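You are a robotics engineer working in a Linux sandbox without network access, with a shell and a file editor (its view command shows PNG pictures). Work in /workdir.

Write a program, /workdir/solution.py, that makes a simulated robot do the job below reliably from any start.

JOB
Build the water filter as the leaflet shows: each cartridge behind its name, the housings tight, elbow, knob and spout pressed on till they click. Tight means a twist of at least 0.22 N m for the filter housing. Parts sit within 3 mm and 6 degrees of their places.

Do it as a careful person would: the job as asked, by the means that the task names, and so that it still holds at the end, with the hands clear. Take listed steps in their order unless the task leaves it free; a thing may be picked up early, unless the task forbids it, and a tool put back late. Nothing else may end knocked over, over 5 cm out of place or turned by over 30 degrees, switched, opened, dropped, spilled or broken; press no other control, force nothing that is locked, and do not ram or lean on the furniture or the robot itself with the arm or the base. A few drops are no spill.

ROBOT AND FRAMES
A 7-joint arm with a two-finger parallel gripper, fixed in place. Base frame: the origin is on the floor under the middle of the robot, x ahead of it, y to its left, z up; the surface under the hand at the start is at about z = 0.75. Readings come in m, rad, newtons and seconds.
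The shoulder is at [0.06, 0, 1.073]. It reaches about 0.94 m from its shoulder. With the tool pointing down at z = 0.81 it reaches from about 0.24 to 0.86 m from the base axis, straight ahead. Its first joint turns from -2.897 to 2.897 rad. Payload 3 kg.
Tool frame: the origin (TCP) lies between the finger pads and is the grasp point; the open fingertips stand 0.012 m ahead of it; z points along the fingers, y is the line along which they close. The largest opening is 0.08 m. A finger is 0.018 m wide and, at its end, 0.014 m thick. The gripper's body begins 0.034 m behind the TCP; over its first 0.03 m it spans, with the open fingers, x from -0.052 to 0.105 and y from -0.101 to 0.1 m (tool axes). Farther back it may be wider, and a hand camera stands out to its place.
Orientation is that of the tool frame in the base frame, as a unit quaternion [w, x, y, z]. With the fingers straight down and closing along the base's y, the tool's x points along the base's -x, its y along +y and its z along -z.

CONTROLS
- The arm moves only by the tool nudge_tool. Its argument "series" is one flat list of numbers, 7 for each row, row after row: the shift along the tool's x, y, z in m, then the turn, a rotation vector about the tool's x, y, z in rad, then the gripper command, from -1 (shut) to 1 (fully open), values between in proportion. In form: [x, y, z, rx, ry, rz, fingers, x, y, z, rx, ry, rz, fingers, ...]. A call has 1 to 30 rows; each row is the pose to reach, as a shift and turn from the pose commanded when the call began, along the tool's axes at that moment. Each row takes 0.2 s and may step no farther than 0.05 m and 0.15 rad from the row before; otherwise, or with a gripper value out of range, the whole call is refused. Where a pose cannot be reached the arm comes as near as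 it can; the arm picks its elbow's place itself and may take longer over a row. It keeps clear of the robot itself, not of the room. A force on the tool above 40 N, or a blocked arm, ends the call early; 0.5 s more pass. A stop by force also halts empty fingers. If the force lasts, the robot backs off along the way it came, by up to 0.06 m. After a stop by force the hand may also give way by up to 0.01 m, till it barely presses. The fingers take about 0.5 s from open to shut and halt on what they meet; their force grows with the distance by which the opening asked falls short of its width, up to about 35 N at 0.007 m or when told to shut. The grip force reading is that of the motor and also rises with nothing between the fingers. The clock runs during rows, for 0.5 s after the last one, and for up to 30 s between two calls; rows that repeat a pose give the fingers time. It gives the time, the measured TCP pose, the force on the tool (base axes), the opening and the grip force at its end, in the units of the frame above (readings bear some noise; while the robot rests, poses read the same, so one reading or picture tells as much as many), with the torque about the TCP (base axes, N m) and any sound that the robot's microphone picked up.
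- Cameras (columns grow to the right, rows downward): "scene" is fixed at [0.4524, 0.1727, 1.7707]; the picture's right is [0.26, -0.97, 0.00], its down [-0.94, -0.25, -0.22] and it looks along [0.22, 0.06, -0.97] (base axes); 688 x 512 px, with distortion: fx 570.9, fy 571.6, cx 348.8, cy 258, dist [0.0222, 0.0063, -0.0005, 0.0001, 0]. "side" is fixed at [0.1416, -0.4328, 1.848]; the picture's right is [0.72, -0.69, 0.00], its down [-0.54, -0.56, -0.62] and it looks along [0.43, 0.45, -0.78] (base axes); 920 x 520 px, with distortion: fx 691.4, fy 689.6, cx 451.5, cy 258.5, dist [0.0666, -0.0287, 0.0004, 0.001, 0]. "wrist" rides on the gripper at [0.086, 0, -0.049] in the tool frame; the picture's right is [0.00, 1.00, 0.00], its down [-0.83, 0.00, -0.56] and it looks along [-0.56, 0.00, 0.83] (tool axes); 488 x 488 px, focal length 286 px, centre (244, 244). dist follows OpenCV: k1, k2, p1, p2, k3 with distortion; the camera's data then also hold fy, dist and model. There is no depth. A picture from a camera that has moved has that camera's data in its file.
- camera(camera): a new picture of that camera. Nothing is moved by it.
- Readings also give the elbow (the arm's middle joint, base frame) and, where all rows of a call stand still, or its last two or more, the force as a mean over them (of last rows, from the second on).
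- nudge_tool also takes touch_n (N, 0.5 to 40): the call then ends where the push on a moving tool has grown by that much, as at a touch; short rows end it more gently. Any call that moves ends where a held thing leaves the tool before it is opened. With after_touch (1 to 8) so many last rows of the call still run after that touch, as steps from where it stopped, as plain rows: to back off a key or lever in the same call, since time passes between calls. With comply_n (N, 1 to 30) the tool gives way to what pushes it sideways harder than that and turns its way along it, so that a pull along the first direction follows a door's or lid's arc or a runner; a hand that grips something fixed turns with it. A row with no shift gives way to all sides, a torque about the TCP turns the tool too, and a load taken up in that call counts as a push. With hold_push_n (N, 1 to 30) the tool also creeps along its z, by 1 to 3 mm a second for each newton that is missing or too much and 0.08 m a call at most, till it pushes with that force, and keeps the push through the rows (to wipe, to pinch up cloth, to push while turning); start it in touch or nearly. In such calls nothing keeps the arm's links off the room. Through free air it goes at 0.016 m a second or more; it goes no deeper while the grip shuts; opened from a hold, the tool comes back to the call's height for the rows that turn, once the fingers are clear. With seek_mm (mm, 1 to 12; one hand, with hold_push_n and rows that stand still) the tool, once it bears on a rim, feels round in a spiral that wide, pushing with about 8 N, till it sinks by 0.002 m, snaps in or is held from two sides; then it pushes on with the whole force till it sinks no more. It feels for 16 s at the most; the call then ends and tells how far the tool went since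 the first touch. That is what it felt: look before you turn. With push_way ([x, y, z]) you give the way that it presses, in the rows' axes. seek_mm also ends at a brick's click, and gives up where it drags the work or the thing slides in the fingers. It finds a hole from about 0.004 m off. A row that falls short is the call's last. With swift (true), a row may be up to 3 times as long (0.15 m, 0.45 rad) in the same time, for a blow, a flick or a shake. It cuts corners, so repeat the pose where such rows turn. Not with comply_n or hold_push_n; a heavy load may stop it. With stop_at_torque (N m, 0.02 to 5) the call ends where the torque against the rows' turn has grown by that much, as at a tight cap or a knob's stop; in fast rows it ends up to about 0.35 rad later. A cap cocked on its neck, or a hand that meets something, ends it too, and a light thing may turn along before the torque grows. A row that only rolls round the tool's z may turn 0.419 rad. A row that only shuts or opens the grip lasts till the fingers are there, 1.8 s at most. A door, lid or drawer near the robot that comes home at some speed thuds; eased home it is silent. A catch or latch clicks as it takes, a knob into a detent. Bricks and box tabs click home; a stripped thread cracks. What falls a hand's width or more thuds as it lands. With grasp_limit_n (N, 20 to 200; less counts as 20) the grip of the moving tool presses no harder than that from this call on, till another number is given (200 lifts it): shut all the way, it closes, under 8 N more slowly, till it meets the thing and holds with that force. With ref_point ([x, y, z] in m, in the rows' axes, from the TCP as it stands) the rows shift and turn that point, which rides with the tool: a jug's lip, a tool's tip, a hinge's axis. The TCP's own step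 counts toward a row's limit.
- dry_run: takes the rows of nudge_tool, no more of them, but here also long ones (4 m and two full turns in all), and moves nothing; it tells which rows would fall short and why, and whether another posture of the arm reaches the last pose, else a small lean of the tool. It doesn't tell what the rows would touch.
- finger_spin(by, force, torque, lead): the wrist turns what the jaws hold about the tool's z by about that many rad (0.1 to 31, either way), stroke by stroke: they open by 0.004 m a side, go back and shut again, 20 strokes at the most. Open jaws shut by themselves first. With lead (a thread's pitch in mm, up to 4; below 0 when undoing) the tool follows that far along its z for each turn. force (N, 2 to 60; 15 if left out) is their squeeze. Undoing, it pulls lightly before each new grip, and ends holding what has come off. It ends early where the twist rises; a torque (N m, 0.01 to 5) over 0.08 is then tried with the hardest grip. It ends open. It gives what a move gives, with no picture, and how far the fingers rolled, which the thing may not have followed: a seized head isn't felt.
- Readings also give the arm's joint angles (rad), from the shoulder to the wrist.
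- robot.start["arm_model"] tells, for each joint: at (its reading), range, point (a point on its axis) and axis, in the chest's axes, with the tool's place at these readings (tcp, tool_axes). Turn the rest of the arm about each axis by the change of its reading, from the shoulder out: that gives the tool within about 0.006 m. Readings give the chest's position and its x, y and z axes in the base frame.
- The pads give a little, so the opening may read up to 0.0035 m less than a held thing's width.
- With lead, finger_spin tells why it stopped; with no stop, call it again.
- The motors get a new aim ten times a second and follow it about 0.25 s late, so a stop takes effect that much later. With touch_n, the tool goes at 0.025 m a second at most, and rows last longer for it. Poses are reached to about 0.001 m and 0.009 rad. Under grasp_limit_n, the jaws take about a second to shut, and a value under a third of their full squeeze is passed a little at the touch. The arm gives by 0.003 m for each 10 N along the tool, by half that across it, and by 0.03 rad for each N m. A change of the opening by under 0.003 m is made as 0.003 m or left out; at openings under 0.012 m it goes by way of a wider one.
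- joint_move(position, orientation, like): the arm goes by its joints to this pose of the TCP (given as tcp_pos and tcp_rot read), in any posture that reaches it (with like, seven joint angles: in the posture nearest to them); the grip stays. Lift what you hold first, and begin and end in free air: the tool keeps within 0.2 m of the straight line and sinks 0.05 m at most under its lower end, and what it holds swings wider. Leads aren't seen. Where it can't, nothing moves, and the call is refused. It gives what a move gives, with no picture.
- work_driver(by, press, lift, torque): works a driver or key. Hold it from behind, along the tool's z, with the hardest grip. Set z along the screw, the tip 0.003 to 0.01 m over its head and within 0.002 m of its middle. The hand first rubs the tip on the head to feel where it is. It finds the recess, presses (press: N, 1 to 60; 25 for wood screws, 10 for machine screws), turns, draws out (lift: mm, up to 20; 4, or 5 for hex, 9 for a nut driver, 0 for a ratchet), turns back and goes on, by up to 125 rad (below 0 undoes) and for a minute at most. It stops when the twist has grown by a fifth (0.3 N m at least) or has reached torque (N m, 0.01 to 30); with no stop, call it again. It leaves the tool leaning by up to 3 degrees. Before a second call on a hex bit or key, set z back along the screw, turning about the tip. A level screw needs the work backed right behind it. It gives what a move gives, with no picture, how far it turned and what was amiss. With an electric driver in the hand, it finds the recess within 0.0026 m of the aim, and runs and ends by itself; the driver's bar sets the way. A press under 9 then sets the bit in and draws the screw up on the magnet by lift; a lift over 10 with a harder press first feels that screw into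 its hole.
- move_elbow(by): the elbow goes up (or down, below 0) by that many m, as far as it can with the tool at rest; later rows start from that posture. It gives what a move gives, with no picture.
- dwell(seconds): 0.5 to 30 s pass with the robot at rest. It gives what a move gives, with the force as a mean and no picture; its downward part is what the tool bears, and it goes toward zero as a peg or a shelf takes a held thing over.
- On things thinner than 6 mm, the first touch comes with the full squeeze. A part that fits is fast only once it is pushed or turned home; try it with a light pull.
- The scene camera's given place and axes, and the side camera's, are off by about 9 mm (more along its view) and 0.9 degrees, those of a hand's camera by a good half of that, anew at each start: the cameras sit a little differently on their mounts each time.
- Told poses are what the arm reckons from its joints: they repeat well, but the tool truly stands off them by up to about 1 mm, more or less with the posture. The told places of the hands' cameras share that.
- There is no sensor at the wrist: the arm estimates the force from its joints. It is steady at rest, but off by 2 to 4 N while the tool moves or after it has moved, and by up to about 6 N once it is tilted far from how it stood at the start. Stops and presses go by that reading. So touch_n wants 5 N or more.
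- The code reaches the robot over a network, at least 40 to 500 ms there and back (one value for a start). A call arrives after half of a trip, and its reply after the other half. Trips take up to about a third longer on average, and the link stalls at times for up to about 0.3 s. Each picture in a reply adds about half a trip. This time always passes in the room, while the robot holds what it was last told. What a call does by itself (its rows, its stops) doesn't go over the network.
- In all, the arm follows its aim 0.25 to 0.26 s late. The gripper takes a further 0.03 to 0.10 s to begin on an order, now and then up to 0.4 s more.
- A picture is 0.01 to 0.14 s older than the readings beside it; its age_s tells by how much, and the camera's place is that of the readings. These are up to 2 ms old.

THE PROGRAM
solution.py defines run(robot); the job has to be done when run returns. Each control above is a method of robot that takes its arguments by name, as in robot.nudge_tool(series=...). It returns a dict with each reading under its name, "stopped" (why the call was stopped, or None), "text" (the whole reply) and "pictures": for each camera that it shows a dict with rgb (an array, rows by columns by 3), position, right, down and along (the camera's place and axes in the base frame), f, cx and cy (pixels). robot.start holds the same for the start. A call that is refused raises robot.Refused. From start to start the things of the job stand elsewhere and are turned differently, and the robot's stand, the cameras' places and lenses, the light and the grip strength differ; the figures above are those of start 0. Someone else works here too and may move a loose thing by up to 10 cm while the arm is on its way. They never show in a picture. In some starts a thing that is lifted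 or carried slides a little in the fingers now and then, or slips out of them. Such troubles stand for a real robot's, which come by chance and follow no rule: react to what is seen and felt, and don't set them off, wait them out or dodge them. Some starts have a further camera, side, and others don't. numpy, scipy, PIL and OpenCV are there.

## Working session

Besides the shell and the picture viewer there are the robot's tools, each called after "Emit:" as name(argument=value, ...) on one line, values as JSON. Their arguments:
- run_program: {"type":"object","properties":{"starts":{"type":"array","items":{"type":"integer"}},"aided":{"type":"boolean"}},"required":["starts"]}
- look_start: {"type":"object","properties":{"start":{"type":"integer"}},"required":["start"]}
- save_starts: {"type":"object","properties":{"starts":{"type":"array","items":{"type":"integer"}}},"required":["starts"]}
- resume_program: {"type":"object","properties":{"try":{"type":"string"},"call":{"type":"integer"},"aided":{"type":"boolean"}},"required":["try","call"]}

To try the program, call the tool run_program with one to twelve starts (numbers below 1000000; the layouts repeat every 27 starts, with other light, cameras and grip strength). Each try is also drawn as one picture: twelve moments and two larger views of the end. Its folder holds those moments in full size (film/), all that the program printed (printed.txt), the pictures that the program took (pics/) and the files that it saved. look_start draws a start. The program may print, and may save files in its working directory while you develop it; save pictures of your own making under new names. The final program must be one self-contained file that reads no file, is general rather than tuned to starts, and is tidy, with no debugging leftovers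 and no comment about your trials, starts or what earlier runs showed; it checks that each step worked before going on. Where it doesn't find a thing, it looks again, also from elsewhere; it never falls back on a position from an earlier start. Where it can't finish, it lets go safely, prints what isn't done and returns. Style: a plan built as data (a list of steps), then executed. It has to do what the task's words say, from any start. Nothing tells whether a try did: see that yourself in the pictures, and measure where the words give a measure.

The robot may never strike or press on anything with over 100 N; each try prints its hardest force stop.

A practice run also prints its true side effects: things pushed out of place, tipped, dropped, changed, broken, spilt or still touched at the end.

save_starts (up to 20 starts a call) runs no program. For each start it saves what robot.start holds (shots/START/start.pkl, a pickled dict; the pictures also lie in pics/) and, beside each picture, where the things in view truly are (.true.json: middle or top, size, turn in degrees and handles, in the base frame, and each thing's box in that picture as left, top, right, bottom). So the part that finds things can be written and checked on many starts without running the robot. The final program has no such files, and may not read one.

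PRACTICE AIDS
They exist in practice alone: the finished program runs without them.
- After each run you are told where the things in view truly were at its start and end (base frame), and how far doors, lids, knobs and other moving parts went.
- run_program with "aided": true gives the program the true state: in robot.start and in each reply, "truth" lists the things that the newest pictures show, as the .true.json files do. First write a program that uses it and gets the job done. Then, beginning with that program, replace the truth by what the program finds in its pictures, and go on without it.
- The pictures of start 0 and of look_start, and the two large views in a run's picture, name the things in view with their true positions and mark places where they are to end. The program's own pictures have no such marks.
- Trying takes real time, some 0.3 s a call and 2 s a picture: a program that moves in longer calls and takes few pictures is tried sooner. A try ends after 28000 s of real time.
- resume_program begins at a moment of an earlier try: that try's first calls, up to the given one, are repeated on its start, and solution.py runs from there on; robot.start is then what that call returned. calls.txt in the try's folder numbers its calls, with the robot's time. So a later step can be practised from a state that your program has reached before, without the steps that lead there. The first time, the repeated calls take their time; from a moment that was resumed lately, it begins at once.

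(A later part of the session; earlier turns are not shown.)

```bash
cd /workdir; cat src/c_arm.py src/d_view.py
```

```text
# ---------------------------------------------------------------------------------------------
# Room to move: the hand's outline and a height map of the table
# ---------------------------------------------------------------------------------------------

FINGER = np.vstack([box_points((-9, 9), (0, 14), (0, 12), 4),
                    box_points((-9, 9), (0, 18), (-12, 0), 6),
                    box_points((-10, 10), (0, 27), (-34, -16), 7)])
FINGERS = np.vstack([FINGER, FINGER * [1, -1, 1]])
FINGER_SIDE = np.repeat([1.0, -1.0], len(FINGER))
HAND = np.vstack([box_points((-21, 21), (-102, 102), (-44, -34), 10),
                  box_points((-32, 32), (-104, 104), (-100, -50), 11),
                  box_points((-52, -25), (-18, 18), (-90, -39), 9),
                  box_points((72, 105), (-20, 20), (-85, -39), 9),
                  box_points((32, 72), (-14, 14), (-100, -60), 14),
                  box_points((-45, 45), (-85, 45), (-165, -100), 18)])
LINK_BALL = 0.056 * np.vstack([[-Z], circle(Z, 12), unit(circle(Z, 10) - 0.8 * Z)])


def finger_points(tools, openings):
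    """The fingers' outline for a stack of tool poses, each with its own opening."""
    apart = np.reshape(openings, (-1, 1, 1)) / 2 * FINGER_SIDE[:, None]
    return placed(tools, FINGERS) + apart * tools[:, None, :3, 1]


class Relief:
    """The highest point of things over each cell of the table, widened by several margins."""

    CELL = 2 * MM
    MARGINS = np.array([2, 4, 8, 14, 22]) * MM

    def __init__(self, points, floor=TABLE):
        self.floor, self.corner = floor, points[:, :2].min(0) - 0.03
        size = ((points[:, :2].max(0) + 0.03 - self.corner) / self.CELL).astype(int) + 1
        self.height = np.full(size, floor, np.float32)
        np.maximum.at(self.height, self.cells(points), points[:, 2])
        widths = 2 * np.round(self.MARGINS / self.CELL).astype(int) + 1
        self.widened = np.stack([
            cv2.dilate(self.height, cv2.getStructuringElement(cv2.MORPH_ELLIPSE, (width, width)))
            for width in widths])

    def cells(self, points):
        index = ((points[..., :2] - self.corner) / self.CELL).astype(np.int32)
        return tuple(np.clip(index[..., k], 0, self.height.shape[k] - 1) for k in (0, 1))

    def gap(self, points):
        """The least distance from each set of points to the relief; below zero if inside it."""
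        cells, heights = self.cells(points), points[..., 2].astype(np.float32)
        above = np.stack([(heights - layer[cells]).min(-1) for layer in self.widened], -1)
        gap = np.hypot(np.r_[0, self.MARGINS[:-1]], np.maximum(above, 0)).min(-1)
        return np.where(above[..., 0] < 0, above[..., 0], np.minimum(gap, self.MARGINS[-1]))

    def fringe(self, layer):
        """Points just outside the things, at their height."""
        cells = np.argwhere((self.widened[layer] > self.floor) & (self.widened[layer - 1] == self.floor))
        return np.c_[self.corner + (cells + 0.5) * self.CELL, self.widened[layer][tuple(cells.T)]]

    def is_bare(self, points):
        """Whether nothing stands at or next to any of the points."""
        return (self.widened[2][self.cells(points)] <= self.floor).all()

    def lift_to_clear(self, points):
        """How far the points have to rise to pass over everything with the widest margin."""
        return float((self.widened[-1][self.cells(points)] - points[..., 2]).max()
                     + self.MARGINS[-1])


# ---------------------------------------------------------------------------------------------
# The arm
# ---------------------------------------------------------------------------------------------

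class Linkage:
    """The arm's kinematics, with the third joint kept straight."""

    REACH = 0.712
    EASY_REACH = 0.67

    def __init__(self, start):
        model = start["arm_model"]
        chest, tool = np.eye(4), np.eye(4)
        chest[:3] = np.c_[np.transpose(start["chest axes"]), start["chest position"]]
        tool[:3] = np.c_[np.transpose(model["tool_axes"]), model["tcp"]]
        self.tool = chest @ tool
        self.rest, self.limits = np.array(model["at"]), np.array(model["range"])
        self.points = placed(chest, model["point"])
        self.axes = unit(np.array(model["axis"]) @ chest[:3, :3].T)
        self.shoulder = self.points[1]
        wrist = placed(np.linalg.inv(self.tool), self.points[5:6])[0]
        self.wrist_back, self.wrist_aside = -wrist[2], length(wrist[:2])

    def azimuth(self, places):
        return np.arctan2(places[..., 1] - self.shoulder[1], places[..., 0] - self.shoulder[0])

    def radius(self, places):
        return length((places - self.shoulder)[..., :2])

    def stretch(self, tools):
        """About how far the wrist is from the shoulder at these tool poses."""
        along = tools[..., :3, 2]
        home = self.shoulder - tools[..., :3, 3] + self.wrist_back * along
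        aside = unit(home - (home * along).sum(-1, keepdims=True) * along)
        return length(home - self.wrist_aside * aside)

    def forward(self, joints):
        """Tool poses, and each joint's point and axis, for a stack of joint angles."""
        frame = np.tile(np.eye(4), (len(joints), 1, 1))
        link = frame.copy()
        points, axes = [], []
        for point, axis, angle in zip(self.points, self.axes, (joints - self.rest).T):
            points.append(frame[:, :3, :3] @ point + frame[:, :3, 3])
            axes.append(frame[:, :3, :3] @ axis)
            link[:, :3, :3] = Rotation.from_rotvec(angle[:, None] * axis).as_matrix()
            link[:, :3, 3] = point - link[:, :3, :3] @ point
            frame = frame @ link
        return frame @ self.tool, np.stack(points, 1), np.stack(axes, 1)

    def solve(self, tools):
        """Joint angles for tool poses, their least margin to a limit, and the forearm's outline."""
        joints = np.tile([0, 0.5, 0, 1.6, 0, 1.0, 0], (len(tools), 1))
        joints[:, 0] = self.azimuth(tools[:, :3, 3])
        joints[:, 6] = joints[:, 0] - lean_and_spin(tools)[1]
        for _ in range(20):
            now, points, axes = self.forward(joints)
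            error = np.c_[4 * (tools - now)[:, :3, 3], turn_of(tools @ np.linalg.inv(now))]
            slopes = np.concatenate([4 * np.cross(axes, now[:, None, :3, 3] - points), axes], 2)
            slopes[:, 2] = 0
            normal = slopes @ np.swapaxes(slopes, 1, 2) + 0.003 * np.eye(7)
            joints += np.clip(np.linalg.solve(normal, slopes @ error[..., None])[..., 0], -0.4, 0.4)
            joints[:, 3] = np.maximum(joints[:, 3], 0.55)
        middle = self.limits[6].mean()
        joints[:, 6] = middle + wrapped(joints[:, 6] - middle)
        margin = np.minimum(joints - self.limits[:, 0], self.limits[:, 1] - joints).min(1)
        margin[length(error) > 0.01] = -1
        elbow, wrist, across = points[:, 3], points[:, 5], axes[:, 5]
        behind = tools[:, :3, 3] - self.wrist_back * tools[:, :3, 2]
        balls = [behind, (behind + wrist) / 2, wrist - 0.025 * across, wrist + 0.075 * across]
        balls += [wrist + share * (elbow - wrist) + aside * across
                  for share, aside in ((0.15, 0.06), (0.3, 0.04), (0.5, 0.0))]
        outline = np.stack(balls, 1)[:, :, None] + LINK_BALL
        return joints, margin, outline.reshape(len(tools), -1, 3)


def lean_and_spin(tools):
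    """Splits tool poses into a lean (a level rotation vector) and a spin about the vertical."""
    x, y, z, w = Rotation.from_matrix((tools @ DOWNWARD)[..., :3, :3]).as_quat().T
    spin = 2 * np.arctan2(z, w)
    lean = Rotation.from_quat(np.transpose([x, y, z, w])) * Rotation.from_rotvec(
        -np.multiply.outer(spin, Z))
    return lean.as_rotvec(), spin


GIVE = 0.3 * MM  # by which the arm gives way to each newton


class Arm:
    """Moves the tool, and keeps the newest readings."""

    def __init__(self, robot):
        self.robot = robot
        self.linkage = Linkage(robot.start)
        self.opening, self.clicked = robot.start["gripper_width"], False
        self.note(robot.start)

    def note(self, reading):
        self.reading = reading
        self.pose = pose_of(reading["tcp_pos"],
                            Rotation.from_quat(np.roll(reading["tcp_rot"], -1)).as_rotvec())
        self.width = reading["gripper_width"]
        self.force = np.array(reading.get("mean force", reading["wrist_force"]))
        for sound in re.findall("click|snap|pop", str(reading.get("heard", ""))):
            self.clicked = sound != "pop"
        return reading["stopped"]

    def follow(self, poses, **options):
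        """Runs through the poses, one row each. Returns why it was stopped, if it was."""
        grip = float(np.clip(self.opening / 0.04 - 1, -1, 1))
        origin, poses = self.pose, list(poses)
        while poses:
            rows, last = [], origin
            while poses and len(rows) < 30 and (not rows or length(rows[-1][3:6]) < 2.2):
                last = poses.pop(0)
                step = between(origin, last)
                rows.append(np.r_[step[:3, 3], turn_of(step), grip])
            series = np.concatenate(rows).tolist()
            stopped = self.note(self.robot.nudge_tool(series=series, **options))
            if stopped and "left the tool" in stopped:
                raise Mishap("the part slipped from the fingers")
            if stopped:
                return stopped
            origin = last
        return None

    @staticmethod
    def line(first, last, stride):
        """Rows from one pose straight to another."""
        way, turn = (last - first)[:3, 3], turn_of(between(first, last))
        count = max(1, int(np.ceil(max(length(way) / stride, length(turn) / 0.1))))
        return [shifted(first, share * way) @ pose_of(turn=share * turn)
                for share in np.arange(1, count + 1) / count]

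    def move(self, goal, stride=0.015, **options):
        return self.follow(self.line(self.pose, goal, stride), **options)

    def move_freely(self, goal, stride=0.015):
        """A straight move through free air that ends right at the goal."""
        self.expect_free(self.move(goal, stride))
        self.settle(goal)

    def feel(self, goal, force=8.0):
        """Moves gently toward the goal until something is met. Returns how much way is left."""
        left = np.inf
        for _ in range(3):
            stopped = self.move(goal, 0.005, touch_n=force)
            before, left = left, length((goal - self.pose)[:3, 3])
            if not stopped or before - left < 1 * MM:
                break
        return left

    def push_down(self, force, seek):
        """Feels for a hole that far round, then pushes down with a force; ends without pushing."""
        idle, down = self.force[2], self.pose[:3, :3].T @ -Z
        self.follow([self.pose] * 10, hold_push_n=force, seek_mm=seek / MM, push_way=down.tolist())
        for _ in range(3):
            if self.force[2] - idle > 4:
                self.follow([shifted(self.pose, (self.force[2] - idle) * GIVE * Z)] * 3)

    def settle(self, goal):
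        if length((goal - self.pose)[:3, 3]) > 0.6 * MM:
            self.expect_free(self.move(goal))

    @staticmethod
    def expect_free(stopped):
        if stopped:
            raise Mishap(f"a move was cut short ({stopped})")

    def set_fingers(self, opening):
        """Opens or shuts the fingers and waits for them; 0 shuts with full force."""
        self.opening = opening
        self.follow([self.pose] * 3)

    def within_reach(self, tool):
        """The pose, drawn toward the shoulder as far as the arm's length demands."""
        while self.linkage.stretch(tool) > Linkage.REACH:
            tool = shifted(tool, -2 * MM * heading(self.linkage.azimuth(tool[:3, 3])))
        return tool

    def travel(self, goal, relief, load=np.empty((0, 3))):
        """Goes up, across and down to the goal, with a load (tool frame) clear of the relief."""
        linkage, ends = self.linkage, np.array([self.pose, goal])
        leans, spins = lean_and_spin(ends)
        azimuths, radii = linkage.azimuth(ends[:, :3, 3]), linkage.radius(ends[:, :3, 3])
        roll = linkage.solve(ends[1:])[0][0, 6] - self.reading["joint angles"][6]
        expected = azimuths[1] - azimuths[0] - roll
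        spins[1] = spins[0] + expected + wrapped(spins[1] - spins[0] - expected)
        first, last = np.c_[azimuths, radii, leans, spins]
        change = last - first
        count = max(np.hypot(change[0] * radii.max(), change[1]) / 0.04,
                    (length(change[2:5]) + abs(change[5])) / 0.1)
        level = ends[:, 2, 3].max()
        across = np.array([
            pose_of(np.r_[linkage.shoulder[:2], level] + way[1] * heading(way[0]), way[2:5])
            @ turned(Z, way[5]) @ DOWNWARD
            for way in np.linspace(first, last, int(count) + 2)])
        for _ in range(2):
            across = np.array([self.within_reach(tool) for tool in across])
            outline = np.concatenate([placed(across, np.vstack([HAND, load])),
                                      finger_points(across, max(self.width, self.opening)),
                                      linkage.solve(across)[2]], 1)
            across[:, 2, 3] += max(relief.lift_to_clear(outline), 0)
        across = [self.within_reach(tool) for tool in across]
        rows = self.upright_line(self.pose, across[0]) + across[:1]
        for before, after in zip(across, across[1:]):
            rows += self.line(before, after, 0.045)
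        rows += across[-1:] * 2 + self.upright_line(goal, across[-1])[-2::-1] + [goal] * 2
        self.expect_free(self.follow(rows))
        self.settle(goal)

    def upright_line(self, low, high):
        """Rows from a low pose to one above it, which stay plumb as long as the reach allows."""
        rows = [low]
        for rise in spread(0, high[2, 3] - low[2, 3], 0.025)[1:]:
            rows += self.line(rows[-1], self.within_reach(shifted(low, rise * Z)), 0.03)
        return rows[1:] + self.line(rows[-1], high, 0.03)


# ---------------------------------------------------------------------------------------------
# Pictures, and what a shape should look like in them
# ---------------------------------------------------------------------------------------------

class Body(NamedTuple):
    """A shape at a pose."""
    shape: Shape
    pose: np.ndarray


def skins(bodies):
    return np.vstack([np.empty((0, 3))] + [placed(pose, shape.skin) for shape, pose in bodies])


class Mount:
    """What is known of a camera's errors: its offset from the told pose, and the room's light."""

    def __init__(self):
        self.offset = np.eye(4)
        self.cast = np.zeros(2)

    def balance(self, views):
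        """Takes the colour cast from the green boards."""
        hues = np.vstack([view.hues[view.colours["green"] > 0.5] for view in views])
        if len(hues) > 500:
            self.cast = np.median(hues, 0) - [0, 0.19]
        for view in views:
            del view.colours


def soft(value, threshold, width):
    return 0.5 + 0.5 * np.tanh((value - threshold) / width)


class View:
    """One picture with its camera, its colours and its edges."""

    def __init__(self, picture, mount, fingers=()):
        self.mount = mount
        self.told = pose_of(picture["position"], Rotation.from_matrix(
            np.c_[picture["right"], picture["down"], picture["along"]]).as_rotvec())
        self.focal = picture["f"]
        self.centre = np.array([picture["cx"], picture["cy"]]) - 0.5
        self.rgb = np.asarray(picture["rgb"], np.float32)
        level = np.log(cv2.GaussianBlur(self.rgb, (0, 0), 0.7) + 20)
        grey = level.mean(2, keepdims=True)
        self.tone = grey + 2 * (level - grey)
        self.fingers = fingers
        self.masked_for, self.mask = None, None

    @property
    def open(self):
        """The part of the picture that the fingers and the border leave free."""
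        if self.masked_for is not self.mount.offset:
            self.masked_for, self.mask = self.mount.offset, np.zeros(self.rgb.shape[:2], np.uint8)
            self.mask[3:-3, 3:-3] = 1
            for finger in self.fingers:
                outline = cv2.convexHull(self.project(finger).astype(np.int32))
                cv2.fillConvexPoly(self.mask, outline, 0)
                cv2.polylines(self.mask, [outline], True, 0, 7)
        return self.mask

    @cached_property
    def hues(self):
        """Red over blue, and green over both, as logarithms."""
        red, green, blue = cv2.split(np.log(cv2.GaussianBlur(self.rgb, (0, 0), 1.0) + 5))
        return np.dstack([red - blue, green - (red + blue) / 2])

    def nearby(self, values, weights, reach):
        """The weighted mean of values about each pixel."""
        weights = np.float32(weights * self.open + 1e-4)
        sums = cv2.resize(np.dstack([values * weights, weights]), None, fx=0.125, fy=0.125,
                          interpolation=cv2.INTER_AREA)
        sums = cv2.GaussianBlur(sums, (0, 0), reach / 8) + 0.02 * cv2.GaussianBlur(sums, (0, 0), reach / 2)
        return cv2.resize(sums[..., 0] / sums[..., 1], self.open.shape[::-1])

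    @cached_property
    def colours(self):
        """For each named colour, how well each pixel agrees with it."""
        warmth, greenness = cv2.split(self.hues - np.float32(self.mount.cast))
        smooth = cv2.GaussianBlur(self.rgb, (0, 0), 1.0)
        glare = soft(smooth[..., 0], 243, 4)
        blue = soft(-warmth, 0.28, 0.12)
        green = soft(greenness, 0.12, 0.04) * (1 - blue) * (1 - soft(warmth, 0.3, 0.1)) * (1 - glare)
        wood = soft(warmth, 0.32, 0.03) * soft(-warmth, -0.6, 0.05) * soft(greenness, 0.02, 0.02)
        shade = np.maximum(self.nearby(warmth - 0.41 * wood / (wood + green + 1e-6), wood + green, 24), -0.04)
        warm = np.maximum(soft(warmth - shade, 0.21, 0.06), glare * soft(self.hues[..., 0], 0.06, 0.03))
        red = soft(warmth, 0.19, 0.06) * soft(-greenness, 0.08, 0.05)
        orange = soft(warmth, 0.7, 0.2) * (1 - red) * soft(-greenness, -0.22, 0.05)
        grit = warm * (1 - red) * (1 - green)
        wood = grit * (1 - soft(warmth - shade, 0.66, 0.1))
        grey = (1 - blue) * (1 - warm) * (1 - green) * (1 - red)
        brightness = np.log(smooth.mean(2) + 5)
        pale = soft(brightness - self.nearby(brightness, green + wood, 16), 0.27, 0.15)
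        backdrop = np.log(cv2.medianBlur(np.uint8(smooth), 41) + np.float32(5))
        striking = soft(abs(np.log(smooth + 5) - backdrop).max(2), 0.2, 0.08) * (1 - blue) * (1 - red)
        return {"blue": blue, "green": green, "red": red, "orange": orange, "grit": grit,
                "wood": wood, "grey": grey, "white": grey * (0.4 + 0.6 * pale),
                "black": grey * (1 - 0.9 * pale), "chrome": np.maximum(0.7 * grey, striking)}

    @cached_property
    def grain(self):
        """The edges as complex numbers: their strength, and twice their direction."""
        rise = cv2.Sobel(self.tone, -1, 1, 0) / 8 + 1j * cv2.Sobel(self.tone, -1, 0, 1) / 8
        grain = -(rise ** 2).sum(2) / ((abs(rise) ** 2).sum(2) + 0.06 ** 2)
        return ndimage.gaussian_filter(grain, 0.7).astype(np.complex64)

    @property
    def camera(self):
        return self.told @ self.mount.offset

    @property
    def eye(self):
        return self.camera[:3, 3]

    def project(self, points):
        camera = self.camera
        local = (points - camera[:3, 3]) @ camera[:3, :3]
        return self.centre + self.focal * local[..., :2] / np.maximum(local[..., 2:], 1e-3)

    def onto_level(self, pixels, height):
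        rays = np.c_[(pixels - self.centre) / self.focal, np.ones(len(pixels))]
        rays = rays @ self.camera[:3, :3].T
        return self.eye + rays * (height - self.eye[2]) / np.minimum(rays[:, 2:], -1e-3)

    def index(self, pixels):
        """Where pixels lie in a flattened picture; those outside it go to its closed border."""
        rows, columns = self.rgb.shape[:2]
        return (np.clip(pixels[..., 1] + 0.5, 0, rows - 1).astype(np.int32) * columns
                + np.clip(pixels[..., 0] + 0.5, 0, columns - 1).astype(np.int32))

    def cover(self, points):
        """Which pixels are taken up by surfaces, given as dense points."""
        covered = np.zeros(self.rgb.shape[:2], np.uint8)
        covered.ravel()[self.index(self.project(points))] = 1
        return cv2.morphologyEx(covered, cv2.MORPH_CLOSE, np.ones((5, 5), np.uint8))

    def shows(self, points):
        return self.open.ravel()[self.index(self.project(points))] > 0

    def takes_in(self, body):
        """Whether some of the body shows from near enough to be of use."""
        points = placed(body.pose, some(body.shape.skin, 30))
        return (self.shows(points) & (length(points - self.eye) < 0.56)).any()

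    def directions(self, points, tangents):
        """Pixels of points, and the picture's unit vectors along their tangents."""
        pixels = self.project(points)
        return pixels, unit(self.project(points + 1e-4 * tangents) - pixels)


def contour(body, eye):
    """Points and tangents of a body's rims and of its sides as seen from the eye."""
    shape = body.shape
    centres, axes, radii = shape.sides[:, :3], shape.sides[:, 3:6], shape.sides[:, 6:]
    toward = placed(np.linalg.inv(body.pose), eye[None]) - centres
    toward -= (toward * axes).sum(1, keepdims=True) * axes
    near = np.minimum(radii / (length(toward)[:, None] + 1e-9), 1)
    toward = unit(toward)
    aside = np.cross(axes, toward) * np.sqrt(1 - near ** 2)
    points = np.vstack([shape.rims[:, :3], centres + radii * (near * toward + aside),
                        centres + radii * (near * toward - aside)])
    return placed(body.pose, points), np.vstack([shape.rims[:, 3:], axes, axes]) @ body.pose[:3, :3].T


def hidden(points, eye, bodies):
    """Which points lie behind or inside the bodies."""
    covered = np.zeros(len(points), bool)
    sight = eye - points
    for shape, pose in bodies:
        middle = placed(pose, shape.middle[None])
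        near = length(np.cross(middle - points, unit(sight))) < shape.size
        near &= ~covered
        if not near.any():
            continue
        start, way = (points[near] - pose[:3, 3]) @ pose[:3, :3], sight[near] @ pose[:3, :3] + 1e-9
        ends, axes, spans, radii = (shape.solids[:, :3], shape.solids[:, 3:6],
                                    shape.solids[:, 6], shape.solids[:, 7] - 0.3 * MM)
        along, climb = start @ axes.T - (ends * axes).sum(1), way @ axes.T + 1e-12
        a = (way ** 2).sum(1)[:, None] - climb ** 2 + 1e-12
        b = (start * way).sum(1)[:, None] - way @ ends.T - along * climb
        c = ((start[:, None] - ends) ** 2).sum(2) - along ** 2 - radii ** 2
        root = np.sqrt(np.maximum(b * b - a * c, 0))
        low, high = (0.1 * MM - along) / climb, (spans - 0.1 * MM - along) / climb
        enter = np.maximum((-b - root) / a, np.minimum(low, high))
        leave = np.minimum((-b + root) / a, np.maximum(low, high))
        hit = (np.minimum(leave, 1) > np.maximum(enter, 0)).any(1)
        if shape.slab is not None:
            corner = shape.slab - 0.035 * shape.slab[2]
            low, high = (corner * [-1, -1, 0] - start) / way, (corner - start) / way
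            hit |= np.maximum(low, high).min(1) > np.maximum(np.minimum(low, high).max(1), 0)
        covered[near] = hit
    return covered


# ---------------------------------------------------------------------------------------------
# Fitting shapes to edges
# ---------------------------------------------------------------------------------------------

class Guess:
    """A body, and how far it may shift and turn along a pivot's axes."""

    def __init__(self, body, pivot, doubt):
        self.start, self.pivot, self.doubt = body, pivot, np.array(doubt, float)
        self.change = np.zeros(6)
        self.support = 0.0

    @property
    def pose(self):
        change = pose_of(self.change[:3], self.change[3:])
        return self.pivot @ change @ between(self.pivot, self.start.pose)

    @property
    def body(self):
        return Body(self.start.shape, self.pose)


def edges_across(view, pixels, along, steps):
    """How surely there is an edge at each step across each contour point."""
    across = along[:, ::-1] * [-1, 1]
    line = pixels[:, None] + steps[:, None] * across[:, None]
    rise = sum(side * cv2.remap(view.tone, np.float32(line + (side * 0.6 * across + k * along)[:, None]),
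                                None, cv2.INTER_LINEAR, borderMode=cv2.BORDER_REPLICATE)
               for side in (-1, 1) for k in (-1.2, 0, 1.2))
    strength = length(rise) / 3
    peak = np.zeros_like(strength)
    peak[:, 1:-1] = (strength[:, 1:-1] >= strength[:, :-2]) & (strength[:, 1:-1] > strength[:, 2:])
    return peak * strength ** 2 / (strength ** 2 + 0.08 ** 2)


def fit(views, guesses, others=(), blur=4.0, mount=None):
    """Moves the guesses, and the camera's mount if given, until their contours lie on edges."""
    doubts = [guess.doubt for guess in guesses] + [[6 * MM] * 3 + [0.7 * DEG] * 3] * bool(mount)
    stiffness = np.concatenate(doubts) ** -2.0
    for blur in [b for b in (8, 6, 4, 3, 2, 1.5, 1, 0.8, 0.8) if b <= blur]:
        steps = np.arange(-3 * blur - 1, 3 * blur + 1.01, 0.25)
        moving = [guess.body for guess in guesses]
        slopes, edges, owners = [], [], []
        for view in views:
            for number, (guess, body) in enumerate(zip(guesses, moving)):
                if not view.takes_in(body):
                    continue
                points, tangents = contour(body, view.eye)
                keep = view.shows(points)
                keep[keep] = ~hidden(points[keep], view.eye, [*others, *moving])
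                if not keep.any():
                    continue
                points, camera = points[keep], view.camera
                pixels, along = view.directions(points, tangents[keep])
                local, across = (points - view.eye) @ camera[:3, :3], along[:, ::-1] * [-1, 1]
                pull = np.c_[across, -(across * local[:, :2]).sum(1) / local[:, 2]]
                pull *= view.focal / local[:, 2:]
                own = pull @ camera[:3, :3].T @ guess.pivot[:3, :3]
                lever = (points - guess.pivot[:3, 3]) @ guess.pivot[:3, :3] - guess.change[:3]
                slope = np.zeros((len(points), len(stiffness)))
                slope[:, 6 * number:6 * number + 6] = np.c_[own, np.cross(lever, own)]
                if mount:
                    slope[:, -6:] = -np.c_[pull, np.cross(local, pull)]
                slopes.append(slope)
                edges.append(edges_across(view, pixels, along, steps))
                owners.append(np.full(len(points), number))
        if not slopes:
            return
        slopes, edges, owners = map(np.concatenate, (slopes, edges, owners))
        state = np.concatenate([guess.change for guess in guesses] + (
            [mount.offset[:3, 3], turn_of(mount.offset)] if mount else []))
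        step = np.zeros(len(state))
        for _ in range(10):
            weights = edges * np.exp(-0.5 * ((steps - (slopes @ step)[:, None]) / blur) ** 2)
            total = weights.sum(1)
            trust = total / (total + 0.15)
            weighted = slopes.T * trust / (2 * blur ** 2)
            certainty = weighted @ slopes + np.diag(stiffness)
            step = np.linalg.solve(certainty, weighted @ (weights @ steps / (total + 1e-9))
                                   - stiffness * state)
        state += step
        for number, guess in enumerate(guesses):
            guess.change, mine = state[6 * number:6 * number + 6], owners == number
            guess.support = float(np.minimum(total[mine], 1).mean()) if mine.any() else 0.0
        if mount:
            mount.offset = pose_of(state[-6:-3], state[-3:])
```

```bash
cd /workdir; cat src/e_search.py src/f_bench.py
```

```text
# ---------------------------------------------------------------------------------------------
# Searching pictures for a thing
# ---------------------------------------------------------------------------------------------

def peaks(scores, places, apart, count):
    """Indices of the highest scores whose places lie apart."""
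    chosen, left = [], np.argsort(-scores)
    while len(left) and len(chosen) < count:
        chosen.append(left[0])
        left = left[length(places[left] - places[left[0]]) > apart]
    return chosen


class Evidence:
    """What a view says for or against a thing, leaving out what known things explain."""

    def __init__(self, view, known, plate=np.empty((0, 3))):
        self.view = view
        self.free = np.float32(view.open * (1 - view.cover(known))).ravel()
        self.on_plate = view.cover(plate).ravel()
        self.grain = self.free * view.grain.ravel()
        self.maps = {}

    def colour(self, name):
        """Agreement with a colour, or with "ground", for each pixel."""
        if name not in self.maps:
            colours = {key: picture.ravel() for key, picture in self.view.colours.items()}
            colours["ground"] = colours["green"] + colours["wood"] + self.on_plate * colours["grey"]
            doubtful = self.on_plate * (name in ("grey", "white", "black", "chrome"))
            self.maps[name] = np.float32(self.free * colours[name] * (1 - 0.45 * doubtful))
        return self.maps[name]

    def pixels_of(self, name):
        rows, columns = np.nonzero(self.colour(name).reshape(self.view.open.shape) > 0.5)
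        return np.c_[columns, rows]

    def tally(self, points, names, offsets=np.zeros((1, 3))):
        """For coloured points at each offset: their agreement, and how many of them show."""
        view, camera = self.view, self.view.camera
        local = (np.float32(offsets @ camera[:3, :3])[:, None]
                 + np.float32((points - camera[:3, 3]) @ camera[:3, :3]))
        where = view.index(np.float32(view.centre)
                           + view.focal * local[..., :2] / np.maximum(local[..., 2:], 1e-3))
        agreement = sum((self.colour(name)[where[:, names == name]].sum(1) for name in set(names)),
                        np.zeros(len(offsets)))
        return agreement, self.free[where].sum(1), np.full(len(offsets), len(points))

    def close_tally(self, body):
        """Tallies of a body's colours, of the ground around it and of its edges."""
        view, eye, (shape, pose) = self.view, self.view.eye, body
        coat, names = placed(pose, some(shape.coat, 300)), some(shape.coat_colour, 300)
        facing = ~hidden(coat + 2 * MM * unit(eye - coat), eye, [body])
        points, tangents = contour(body, eye)
        visible = ~hidden(points, eye, [body])
        points, tangents = points[visible], tangents[visible]
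        aside = (3 * MM + 0.03 * shape.size) * unit(np.cross(tangents, eye - points))
        around = np.vstack([points + aside, points - aside])
        around = around[~hidden(around + 0.2 * unit(around - eye), eye, [body])]
        pixels, along = view.directions(points, tangents)
        edge = view.index(pixels)
        agreement = (self.grain[edge] * (along @ [1, -1j]) ** 2).real.sum()
        return (self.tally(coat[facing], names[facing]),
                self.tally(around, np.full(len(around), shape.ground)),
                ([agreement], [self.free[edge].sum()], [len(edge)]))


def share(tallies):
    """The agreement over several views; a thing that hardly shows in any gets little."""
    agreement, seen, tried = np.swapaxes(tallies, 0, 1)
    return agreement.sum(0) / np.maximum(seen.sum(0), 0.6 * tried.mean(0) + 1e-6)


def likeness(evidence, body):
    """How much the pictures look like the body, from about 0 to 1."""
    tallies = [each.close_tally(body) for each in evidence if each.view.takes_in(body)]
    if not tallies:
        return 0.0
    colour, ground, edges = (share(part)[0] for part in zip(*tallies))
    return 0.5 * colour * (0.2 + 0.8 * ground) + 0.5 * edges * (0.3 + 0.7 * colour)


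def glance(evidence, inside, names, around, ground, places):
    """A quick score at each place: the colours of some points, and ground at others."""
    colour = share([each.tally(inside, names, places) for each in evidence])
    return colour * (0.1 + share([each.tally(around, np.full(len(around), ground), places)
                                  for each in evidence]))


def stances(evidence, kind, rest, grounds):
    """Promising poses of a thing in one of its rests. A ground is a height and a test of places."""
    shape, coat = kind.shape, placed(rest, kind.shape.coat)
    top = np.argmax(coat[:, 2] - 0.01 * length(coat - coat.mean(0)) - (shape.coat_colour == "chrome"))
    rest, anchor = shifted(rest, coat[top] * [-1, -1, 0]), coat[top] * Z
    places = [np.empty((0, 3))]
    for height, spans in grounds:
        seen = np.vstack([each.view.onto_level(each.pixels_of(shape.coat_colour[top]), height + anchor[2])
                          for each in evidence])
        cells = np.unique(np.round(seen[:, :2] / kind.spacing) @ [1, 1j]) * kind.spacing
        seen = np.c_[cells.real, cells.imag, np.full(len(cells), height)]
        places.append(seen[spans(seen)])
    places = np.vstack(places)
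    around = some(Relief(placed(rest, shape.skin), -1).fringe(2 + (shape.size > 0.1)), 24)
    inside, names = placed(rest, some(shape.coat, 24)), some(shape.coat_colour, 24)
    yaws = [0.0]
    if not kind.spins_freely(rest):
        yaws = spread(0, 2 * np.pi, min(2 * kind.spacing / shape.size, 20 * DEG))[1:]
        halo = anchor + np.percentile(length(around[:, :2]), 25) * circle(Z, 12)
        scores = glance(evidence, anchor + 0.5 * kind.spacing * circle(Z, 3),
                        shape.coat_colour[[top] * 3], halo, shape.ground, places)
        places = places[np.argsort(-scores)[:800]]
    scores, poses = [], []
    for yaw in yaws:
        turn = turned(Z, yaw)
        score = glance(evidence, placed(turn, inside), names, placed(turn, around), shape.ground, places)
        for best in peaks(score, places, 1.9 * kind.spacing, 3 + 20 // len(yaws)):
            scores.append(score[best])
            poses.append(shifted(turn @ rest, places[best]))
    return distinct(kind, np.array(scores), poses, 0.12, 20)


def distinct(kind, scores, poses, apart, count):
    """The best poses that differ from each other by some share of the thing's size."""
    shape = kind.shape
    marks = [placed(pose, shape.middle + shape.size * np.array([Z, -Z, Y * (not kind.round)])).ravel()
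             for pose in poses]
    return [poses[k] for k in peaks(scores, np.array(marks), apart * shape.size, count)]


def candidates(evidence, kind, grounds, count):
    """The likeliest poses of a kind of thing."""
    poses = [pose for rest in kind.rests for pose in stances(evidence, kind, rest, grounds)]
    scores = np.array([likeness(evidence, Body(kind.shape, pose)) for pose in poses])
    return distinct(kind, scores, poses, 0.3, count)


# ---------------------------------------------------------------------------------------------
# The table as the robot knows it
# ---------------------------------------------------------------------------------------------

@dataclass(eq=False)
class Thing:
    """`pose` is where it was last seen, and `found` whether it is believed to be there still."""
    name: str
    kind: Kind
    pose: np.ndarray = None
    found: bool = False

    @property
    def body(self):
        return Body(self.kind.shape, self.pose)

    @property
    def middle(self):
        return placed(self.pose, self.kind.shape.middle[None])[0]

    @property
    def outline(self):
        return placed(self.pose, self.kind.shape.outline)

    def spans(self, places, margin=0.0):
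        """Which places lie over its slab."""
        local = placed(np.linalg.inv(self.pose), places)
        return (abs(local[:, :2]) < self.kind.shape.slab[:2] + margin).all(1)

    def guess(self, slack=8 * MM):
        """That it rests about where it was last seen."""
        rise, tilt = self.kind.play
        turn = 1e-4 if self.kind.spins_freely(self.pose) else slack / self.kind.shape.size
        return Guess(self.body, pose_of(self.middle), [slack, slack, rise, tilt, tilt, turn])


CAMERA = np.array([0.086, 0, -0.049])
SIGHT = unit(np.array([-0.36, 0, 0.93]))


def sightings():
    """Tool poses at the origin that look down on a place from all sides, at several slants."""
    downs = [-Z] + [np.sin(slant) * heading(side) - np.cos(slant) * Z
                    for slant in (18 * DEG, 34 * DEG) for side in np.arange(0, 360, 45) * DEG]
    tools = []
    for upright_tool in SPINS[::2] @ DOWNWARD:
        sight = upright_tool[:3, :3] @ SIGHT
        tools += [turned(unit(np.cross(sight, down)), np.arccos(min(sight @ down, 1))) @ upright_tool
                  for down in downs]
    return np.array(tools)


SIGHTINGS = sightings()


class Bench:
    """Looks at the table and keeps track of everything on it."""

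    def __init__(self, robot, parts):
        self.robot, self.arm, self.mount = robot, Arm(robot), Mount()
        self.base, self.loose = Thing("base", BASE), list(parts)
        self.boards = [Thing("board", BOARD), Thing("board", BOARD)]
        self.tray, self.holders = None, []
        self.held, self.grip = None, None
        self.heaps, self.clear = np.empty((2, 0, 3))
        self.fence = np.array([[1, 0, -2.0]])

    # What is known ---------------------------------------------------------------------------

    def things(self, *without):
        return [thing for thing in (self.base, *self.loose, *self.boards)
                if thing.found and thing not in without]

    @property
    def in_hand(self):
        """The pose of what the hand holds, in the tool's frame."""
        return np.linalg.inv(self.grip.tool)

    def bodies(self, *without):
        if self.held:
            self.held.pose = self.arm.pose @ self.in_hand
        return [thing.body for thing in self.things(*without)]

    def load(self):
        """The outline of what the hand holds, in the tool's frame."""
        return placed(self.in_hand, self.held.kind.shape.outline) if self.held else np.empty((0, 3))

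    def relief(self, *without, heaps=True):
        """The height map. While anything is unaccounted for, it is high everywhere."""
        points = [skins(self.bodies(self.held, *without)), [[0.5, 0, TABLE]], *[self.heaps] * heaps]
        complete = all(thing.found for thing in (self.base, *self.loose))
        return Relief(np.vstack(points), TABLE if complete else TABLE + 0.19)

    def indoors(self, outlines, margin=0.04):
        """Which outlines stay over the table as far as it was seen; beyond it there may be walls."""
        return (outlines[..., :2] @ self.fence[:, :2].T + self.fence[:, 2]).max((-1, -2)) < -margin

    def join_to_base(self, thing, seat):
        self.loose.remove(thing)
        self.base.kind = replace(self.base.kind,
                                 shape=self.base.kind.shape.joined(thing.kind.shape, seat))

    # Looking ---------------------------------------------------------------------------------

    def go(self, tool):
        self.arm.travel(tool, self.relief(), self.load())

    def snap(self):
        fingers = finger_points(self.arm.pose[None], self.arm.width)[0]
        picture = self.robot.camera(camera="wrist")["pictures"]["wrist"]
        return View(picture, self.mount, np.split(fingers, 2))

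    def look_at(self, points, distance, earlier=(), subject=None, roll=None):
        """A view of the points from a free and easy place, and from a new side if possible.

        `roll` asks for a spin of the hand, from the one that has the camera toward the robot."""
        linkage, target = self.arm.linkage, (points.min(0) + points.max(0)) / 2
        tools = np.tile(SIGHTINGS, (3, 1, 1))
        distances = distance + np.repeat([0, 0.06, 0.14], len(SIGHTINGS))
        sights = tools[:, :3, :3] @ SIGHT
        eyes = target - distances[:, None] * sights
        tools[:, :3, 3] = eyes - tools[:, :3, :3] @ CAMERA
        joints, margins, forearms = linkage.solve(tools)
        outlines = np.concatenate([placed(tools, np.vstack([HAND[::3], self.load()])), forearms,
                                   finger_points(tools, self.arm.width)[:, ::3]], 1)
        leans, spins = lean_and_spin(tools)
        costs = (20 * (distances - distance) + 2 * length(leans) ** 2
                 + 0.3 * abs(joints[:, 6] - self.arm.reading["joint angles"][6])
                 + 60 * np.maximum(linkage.stretch(tools) - Linkage.EASY_REACH, 0)
                 + 100 * (margins < 0.15) + 1000 * (self.relief().gap(outlines) < 20 * MM)
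                 + 1000 * ~self.indoors(outlines[:, ::5]))
        if roll is not None:
            costs += 2 * wrapped(spins - linkage.azimuth(target) - roll) ** 2
        for view in earlier:
            costs += 5 * np.exp(-(length(unit(target - view.eye) - sights) / 0.45) ** 2)
        others, best = self.bodies(subject, self.held), np.argsort(costs)[:60]
        costs = costs[best] + [12 * hidden(some(points, 60), eyes[k], others).mean() for k in best]
        if costs.min() >= 1000:
            raise Mishap("there is no room to look from")
        self.go(self.arm.within_reach(tools[best[np.argmin(costs)]]))
        return self.snap()

    def look_at_thing(self, thing, earlier=(), roll=None):
        return self.look_at(thing.outline, 0.25 + 0.35 * thing.kind.shape.size, earlier, thing, roll)

    def evidence(self, views, thing, on_base=False):
        """What the views say about one thing, given all the others."""
        if thing in self.boards:
            known = skins(board.body for board in self.boards if board.found and board is not thing)
            return [Evidence(view, known) for view in views]
        if not on_base or self.base not in self.things(thing):
            return [Evidence(view, skins(self.bodies(thing, *self.boards))) for view in views]
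        base, flat = skins([self.base.body]), self.base.kind.shape.skin[:, 2] == PLATE_TOP * MM
        known = np.vstack([skins(self.bodies(thing, self.base, *self.boards)), base[~flat]])
        return [Evidence(view, known, base[flat]) for view in views]

    def likeness(self, thing, views):
        on_base = self.base.found and self.base.spans(thing.middle[None], 0.02)[0]
        return likeness(self.evidence(views, thing, on_base), thing.body)

    def refine(self, thing, views, slack=8 * MM, blur=4.0):
        """Fits a thing to the views."""
        guess = thing.guess(slack)
        fit(views, [guess], self.bodies(thing), blur)
        thing.pose = guess.pose

    def support(self, thing, views):
        """How well its edges are borne out just where it is believed to be."""
        guess = Guess(thing.body, thing.pose, [1e-6] * 6)
        fit(views, [guess], self.bodies(thing), blur=0.8)
        return guess.support

    # Finding things --------------------------------------------------------------------------

    def grounds(self, thing, on_base, allowed):
        """The heights at which a thing may rest, each with a test of the places that it spans."""
        slabs = [slab for slab in ([self.base] if on_base else self.boards)
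                 if slab.found and thing.kind.shape.slab is None]

        def on_table(places):
            return allowed(places) & ~np.any([slab.spans(places, -0.03) for slab in slabs], 0)

        return [(TABLE, on_table)] * (not on_base) + [
            (TABLE + slab.kind.shape.slab[2],
             lambda places, slab=slab: allowed(places) & slab.spans(places, 0.03)) for slab in slabs]

    def search(self, thing, views, near=None, within=0.2):
        """The pose at which the views show a thing best, if they show it, and its likeness."""
        def allowed(places):
            inside = abs(self.arm.linkage.radius(places) - 0.6) < 0.37
            return inside if near is None else inside & (length((places - near)[:, :2]) < within)

        kind, others = thing.kind, self.bodies(thing)
        best, best_score = None, kind.likely
        for on_base in (False, True):
            grounds = self.grounds(thing, on_base, allowed)
            if grounds and best is None:
                evidence = self.evidence(views, thing, on_base)
                for pose in candidates(evidence, kind, grounds, 5):
                    guess = replace(thing, pose=pose).guess(3 * kind.spacing)
                    fit(views, [guess], others, blur=kind.spacing / (0.75 * MM))
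                    score = likeness(evidence, guess.body)
                    if score > best_score:
                        best, best_score = guess.pose, score
        return best, best_score

    def spot(self, thing, views, near=None):
        """Takes a thing's pose from the views, and tells whether they show it."""
        pose, _ = self.search(thing, views, near)
        thing.found = pose is not None
        if thing.found:
            thing.pose = pose
        return thing.found

    def find(self, thing):
        """Looks for a thing about its last place, and then all over the table."""
        thing.found, views = False, []
        if thing.pose is not None:
            near = np.r_[thing.middle[:2], TABLE + 0.02]
            for _ in range(4):
                views.append(self.look_at(near + 0.08 * circle(Z, 20), 0.34, views))
                if len(views) > 1 and self.spot(thing, views, near):
                    return views
        for depth in (0.0, -0.2, 0.12):
            views += self.sweep(depth, 0.3)
            if self.spot(thing, views):
                return views
        raise Mishap(f"the {thing.name} is nowhere to be seen")

    def find_missing(self):
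        for thing in (self.base, *self.loose):
            if not thing.found:
                self.find(thing)

    def locate(self, thing):
        """Makes sure of a thing and its neighbours with a fresh look; returns views that show it."""
        for _ in range(4):
            self.find_missing()
            views = [self.look_at_thing(thing)]
            if not thing.kind.round:
                views.append(self.look_at_thing(thing, views))
            if not self.has_stayed(thing, views):
                views = self.find(thing)[-2:]
                views.append(self.look_at_thing(thing, views))
                self.refine(thing, views)
                thing.found = self.likeness(thing, views[-1:]) > 0.8 * thing.kind.likely
            self.review(views[-1], thing)
            if all(each.found for each in (self.base, *self.loose)):
                return views
        raise Mishap(f"the {thing.name} could not be made out")

    def has_stayed(self, thing, views):
        """Whether the views show a thing where it was, and no better nearby."""
        self.refine(thing, views, 4 * MM)
        score = self.likeness(thing, views)
        return (score > 0.85 * thing.kind.likely
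                and score > self.search(thing, views, thing.middle, 0.15)[1] - 0.1)

    def review(self, view, *without):
        """Notices which things in plain sight are no longer where they were."""
        for thing in self.things(self.held, *self.boards, *without):
            points = thing.outline
            plain = view.shows(points) & ~hidden(points, view.eye, self.bodies(thing))
            if plain.mean() > 0.6 and length(thing.middle - view.eye) < 0.45:
                if self.likeness(thing, [view]) < 0.75 * thing.kind.likely:
                    thing.found = False

    # Getting to know the table ---------------------------------------------------------------

    def work_area(self):
        """Places on the table where the fixed camera sees the green of the boards."""
        for camera in ("scene", "side"):
            if camera in self.robot.start["pictures"]:
                view = View(self.robot.start["pictures"][camera], Mount())
                red, green, blue = cv2.split(np.log(cv2.GaussianBlur(view.rgb, (0, 0), 2) + 8))
                mask = ndimage.binary_opening(green - np.maximum(red, blue) > 0.05, iterations=3)
                places = view.onto_level(np.argwhere(mask)[:, ::-1], TABLE)
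                places = places[self.arm.linkage.radius(places) < 1.0]
                if len(places) > 300:
                    return places
        return np.array([0.6 * heading(angle) + TABLE * Z for angle in spread(-0.9, 0.9, 0.1)])

    def sweep(self, depth=0.0, wider=0.0):
        """Views along a line across the work area, `depth` beyond its middle."""
        linkage, places = self.arm.linkage, self.work_area()
        low, high = np.percentile(linkage.azimuth(places), [3, 97])
        ahead, foot = (low + high) / 2, np.r_[linkage.shoulder[:2], TABLE]
        depth += np.percentile((places - foot) @ heading(ahead), [3, 97]).mean() + 0.04
        views = []
        for azimuth in spread(low + 0.12 - wider, high - 0.12 + wider, 0.17 / depth):
            target = foot + min(depth / np.cos(min(abs(azimuth - ahead), 1.0)), 0.85) * heading(azimuth)
            tool = turned(Z, (ahead + azimuth) / 2) @ turned(Y, 0.25) @ DOWNWARD
            sight = unit(SIGHT - 0.22 * X)
            tool = self.arm.within_reach(shifted(tool, target - tool[:3, :3] @ (CAMERA + 0.4 * sight)))
            if self.indoors(placed(tool, HAND)):
                self.go(tool)
                views.append(self.snap())
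        return views

    def map_table(self, views):
        """Notes where the table ends, where it is clear, and heaps for what else lies on it."""
        axis, known = np.arange(-1.2, 1.2, 0.01), skins(self.bodies(*self.boards))
        cells = lattice(axis, axis, [TABLE])
        seen, ground = np.zeros((2, len(cells)))
        for view in views:
            close = length(cells - view.eye) < 0.62
            evidence, where = Evidence(view, known), view.index(view.project(cells[close]))
            seen[close] += evidence.free[where]
            ground[close] += evidence.colour("ground")[where]
        bare, covered = (np.reshape(mask, (len(axis), -1)) for mask in (
            ground > 0.35 * seen, (seen > 0) & (ground <= 0.35 * seen)))
        areas = ndimage.label(ndimage.binary_opening(bare, iterations=2))[0].ravel()
        sizes = np.bincount(areas)
        table = cells[(areas > 0) & (sizes[areas] > 0.2 * sizes[1:].max(initial=0))]
        self.fence = ConvexHull(np.vstack([table, 0.35 * circle(Z, 12)])[:, :2]).equations
        covered = ndimage.binary_opening(covered, iterations=1)
        inward = 0.01 * ndimage.distance_transform_edt(~bare).ravel()
        heaps = (cells + np.minimum(1.5 * inward, 0.27)[:, None] * Z)[
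            covered.ravel() & (self.arm.linkage.radius(cells) > 0.45) & self.indoors(cells[:, None], -0.01)]
        self.heaps = (heaps[:, None] + lattice(*[spread(-4 * MM, 4 * MM, 4 * MM)] * 2, [0])).reshape(-1, 3)
        self.clear = cells[ndimage.binary_erosion(bare, iterations=6).ravel()]

    def calibrate(self):
        """Learns the camera's offset by fitting the base to views from all round."""
        for _ in range(3):
            views = []
            for roll in (1.5, 0, -1.5, -2.7):
                views.append(self.look_at_thing(self.base, views, roll))
            if self.spot(self.base, views[-2:]):
                guess = self.base.guess(15 * MM)
                fit(views, [guess], blur=8, mount=self.mount)
                self.base.pose = guess.pose
                if min(self.support(self.base, [view]) for view in views) > 0.3:
                    return views
                self.mount.offset = np.eye(4)
            else:
                self.find(self.base)
        raise Mishap("the base could not be made out from close by")

    def note_holders(self):
        """The housings' board has two holders along the side that the housings leave free."""
        housings = [thing.middle for thing in self.things() if thing.kind is HOUSING]
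        boards = [board for board in self.boards
                  if housings and board.found and board.spans(np.array(housings)).sum() > 1]
        if boards:
            self.tray = tray = boards[0]
            row, robot = placed(np.linalg.inv(tray.pose), [np.median(housings, 0), self.arm.linkage.shoulder])
            self.holders = [pose_of(np.multiply(at, [-np.sign(robot[0]), -np.sign(row[1]), 1]) * MM)
                            for at in HOLDERS]
            for holder in self.holders:
                tray.kind = replace(tray.kind, shape=tray.kind.shape.joined(HOLDER, holder))

    def survey(self):
        """Finds the base, the boards and the parts."""
        wide = self.sweep()
        self.mount.balance(wide)
        self.map_table(wide)
        if not self.spot(self.base, wide):
            wide = self.find(self.base)
        around, close = self.calibrate(), []
        for board in self.boards:
            if self.spot(board, wide + around):
                for roll in (-1.5, 1.5):
                    close.append(self.look_at(board.outline + 0.03 * Z, 0.33, close[-1:], board, roll))
        for thing in sorted(self.loose, key=lambda thing: (thing.kind.stemmed, -thing.kind.shape.size * thing.kind.round)):
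            self.spot(thing, close + wide)
        self.note_holders()
        things = self.things()
        guesses = [thing.guess() for thing in things]
        fit(around + close, guesses, blur=2, mount=self.mount)
        for thing, guess in zip(things, guesses):
            thing.pose = guess.pose
        self.map_table(wide + around + close)
        return True
```

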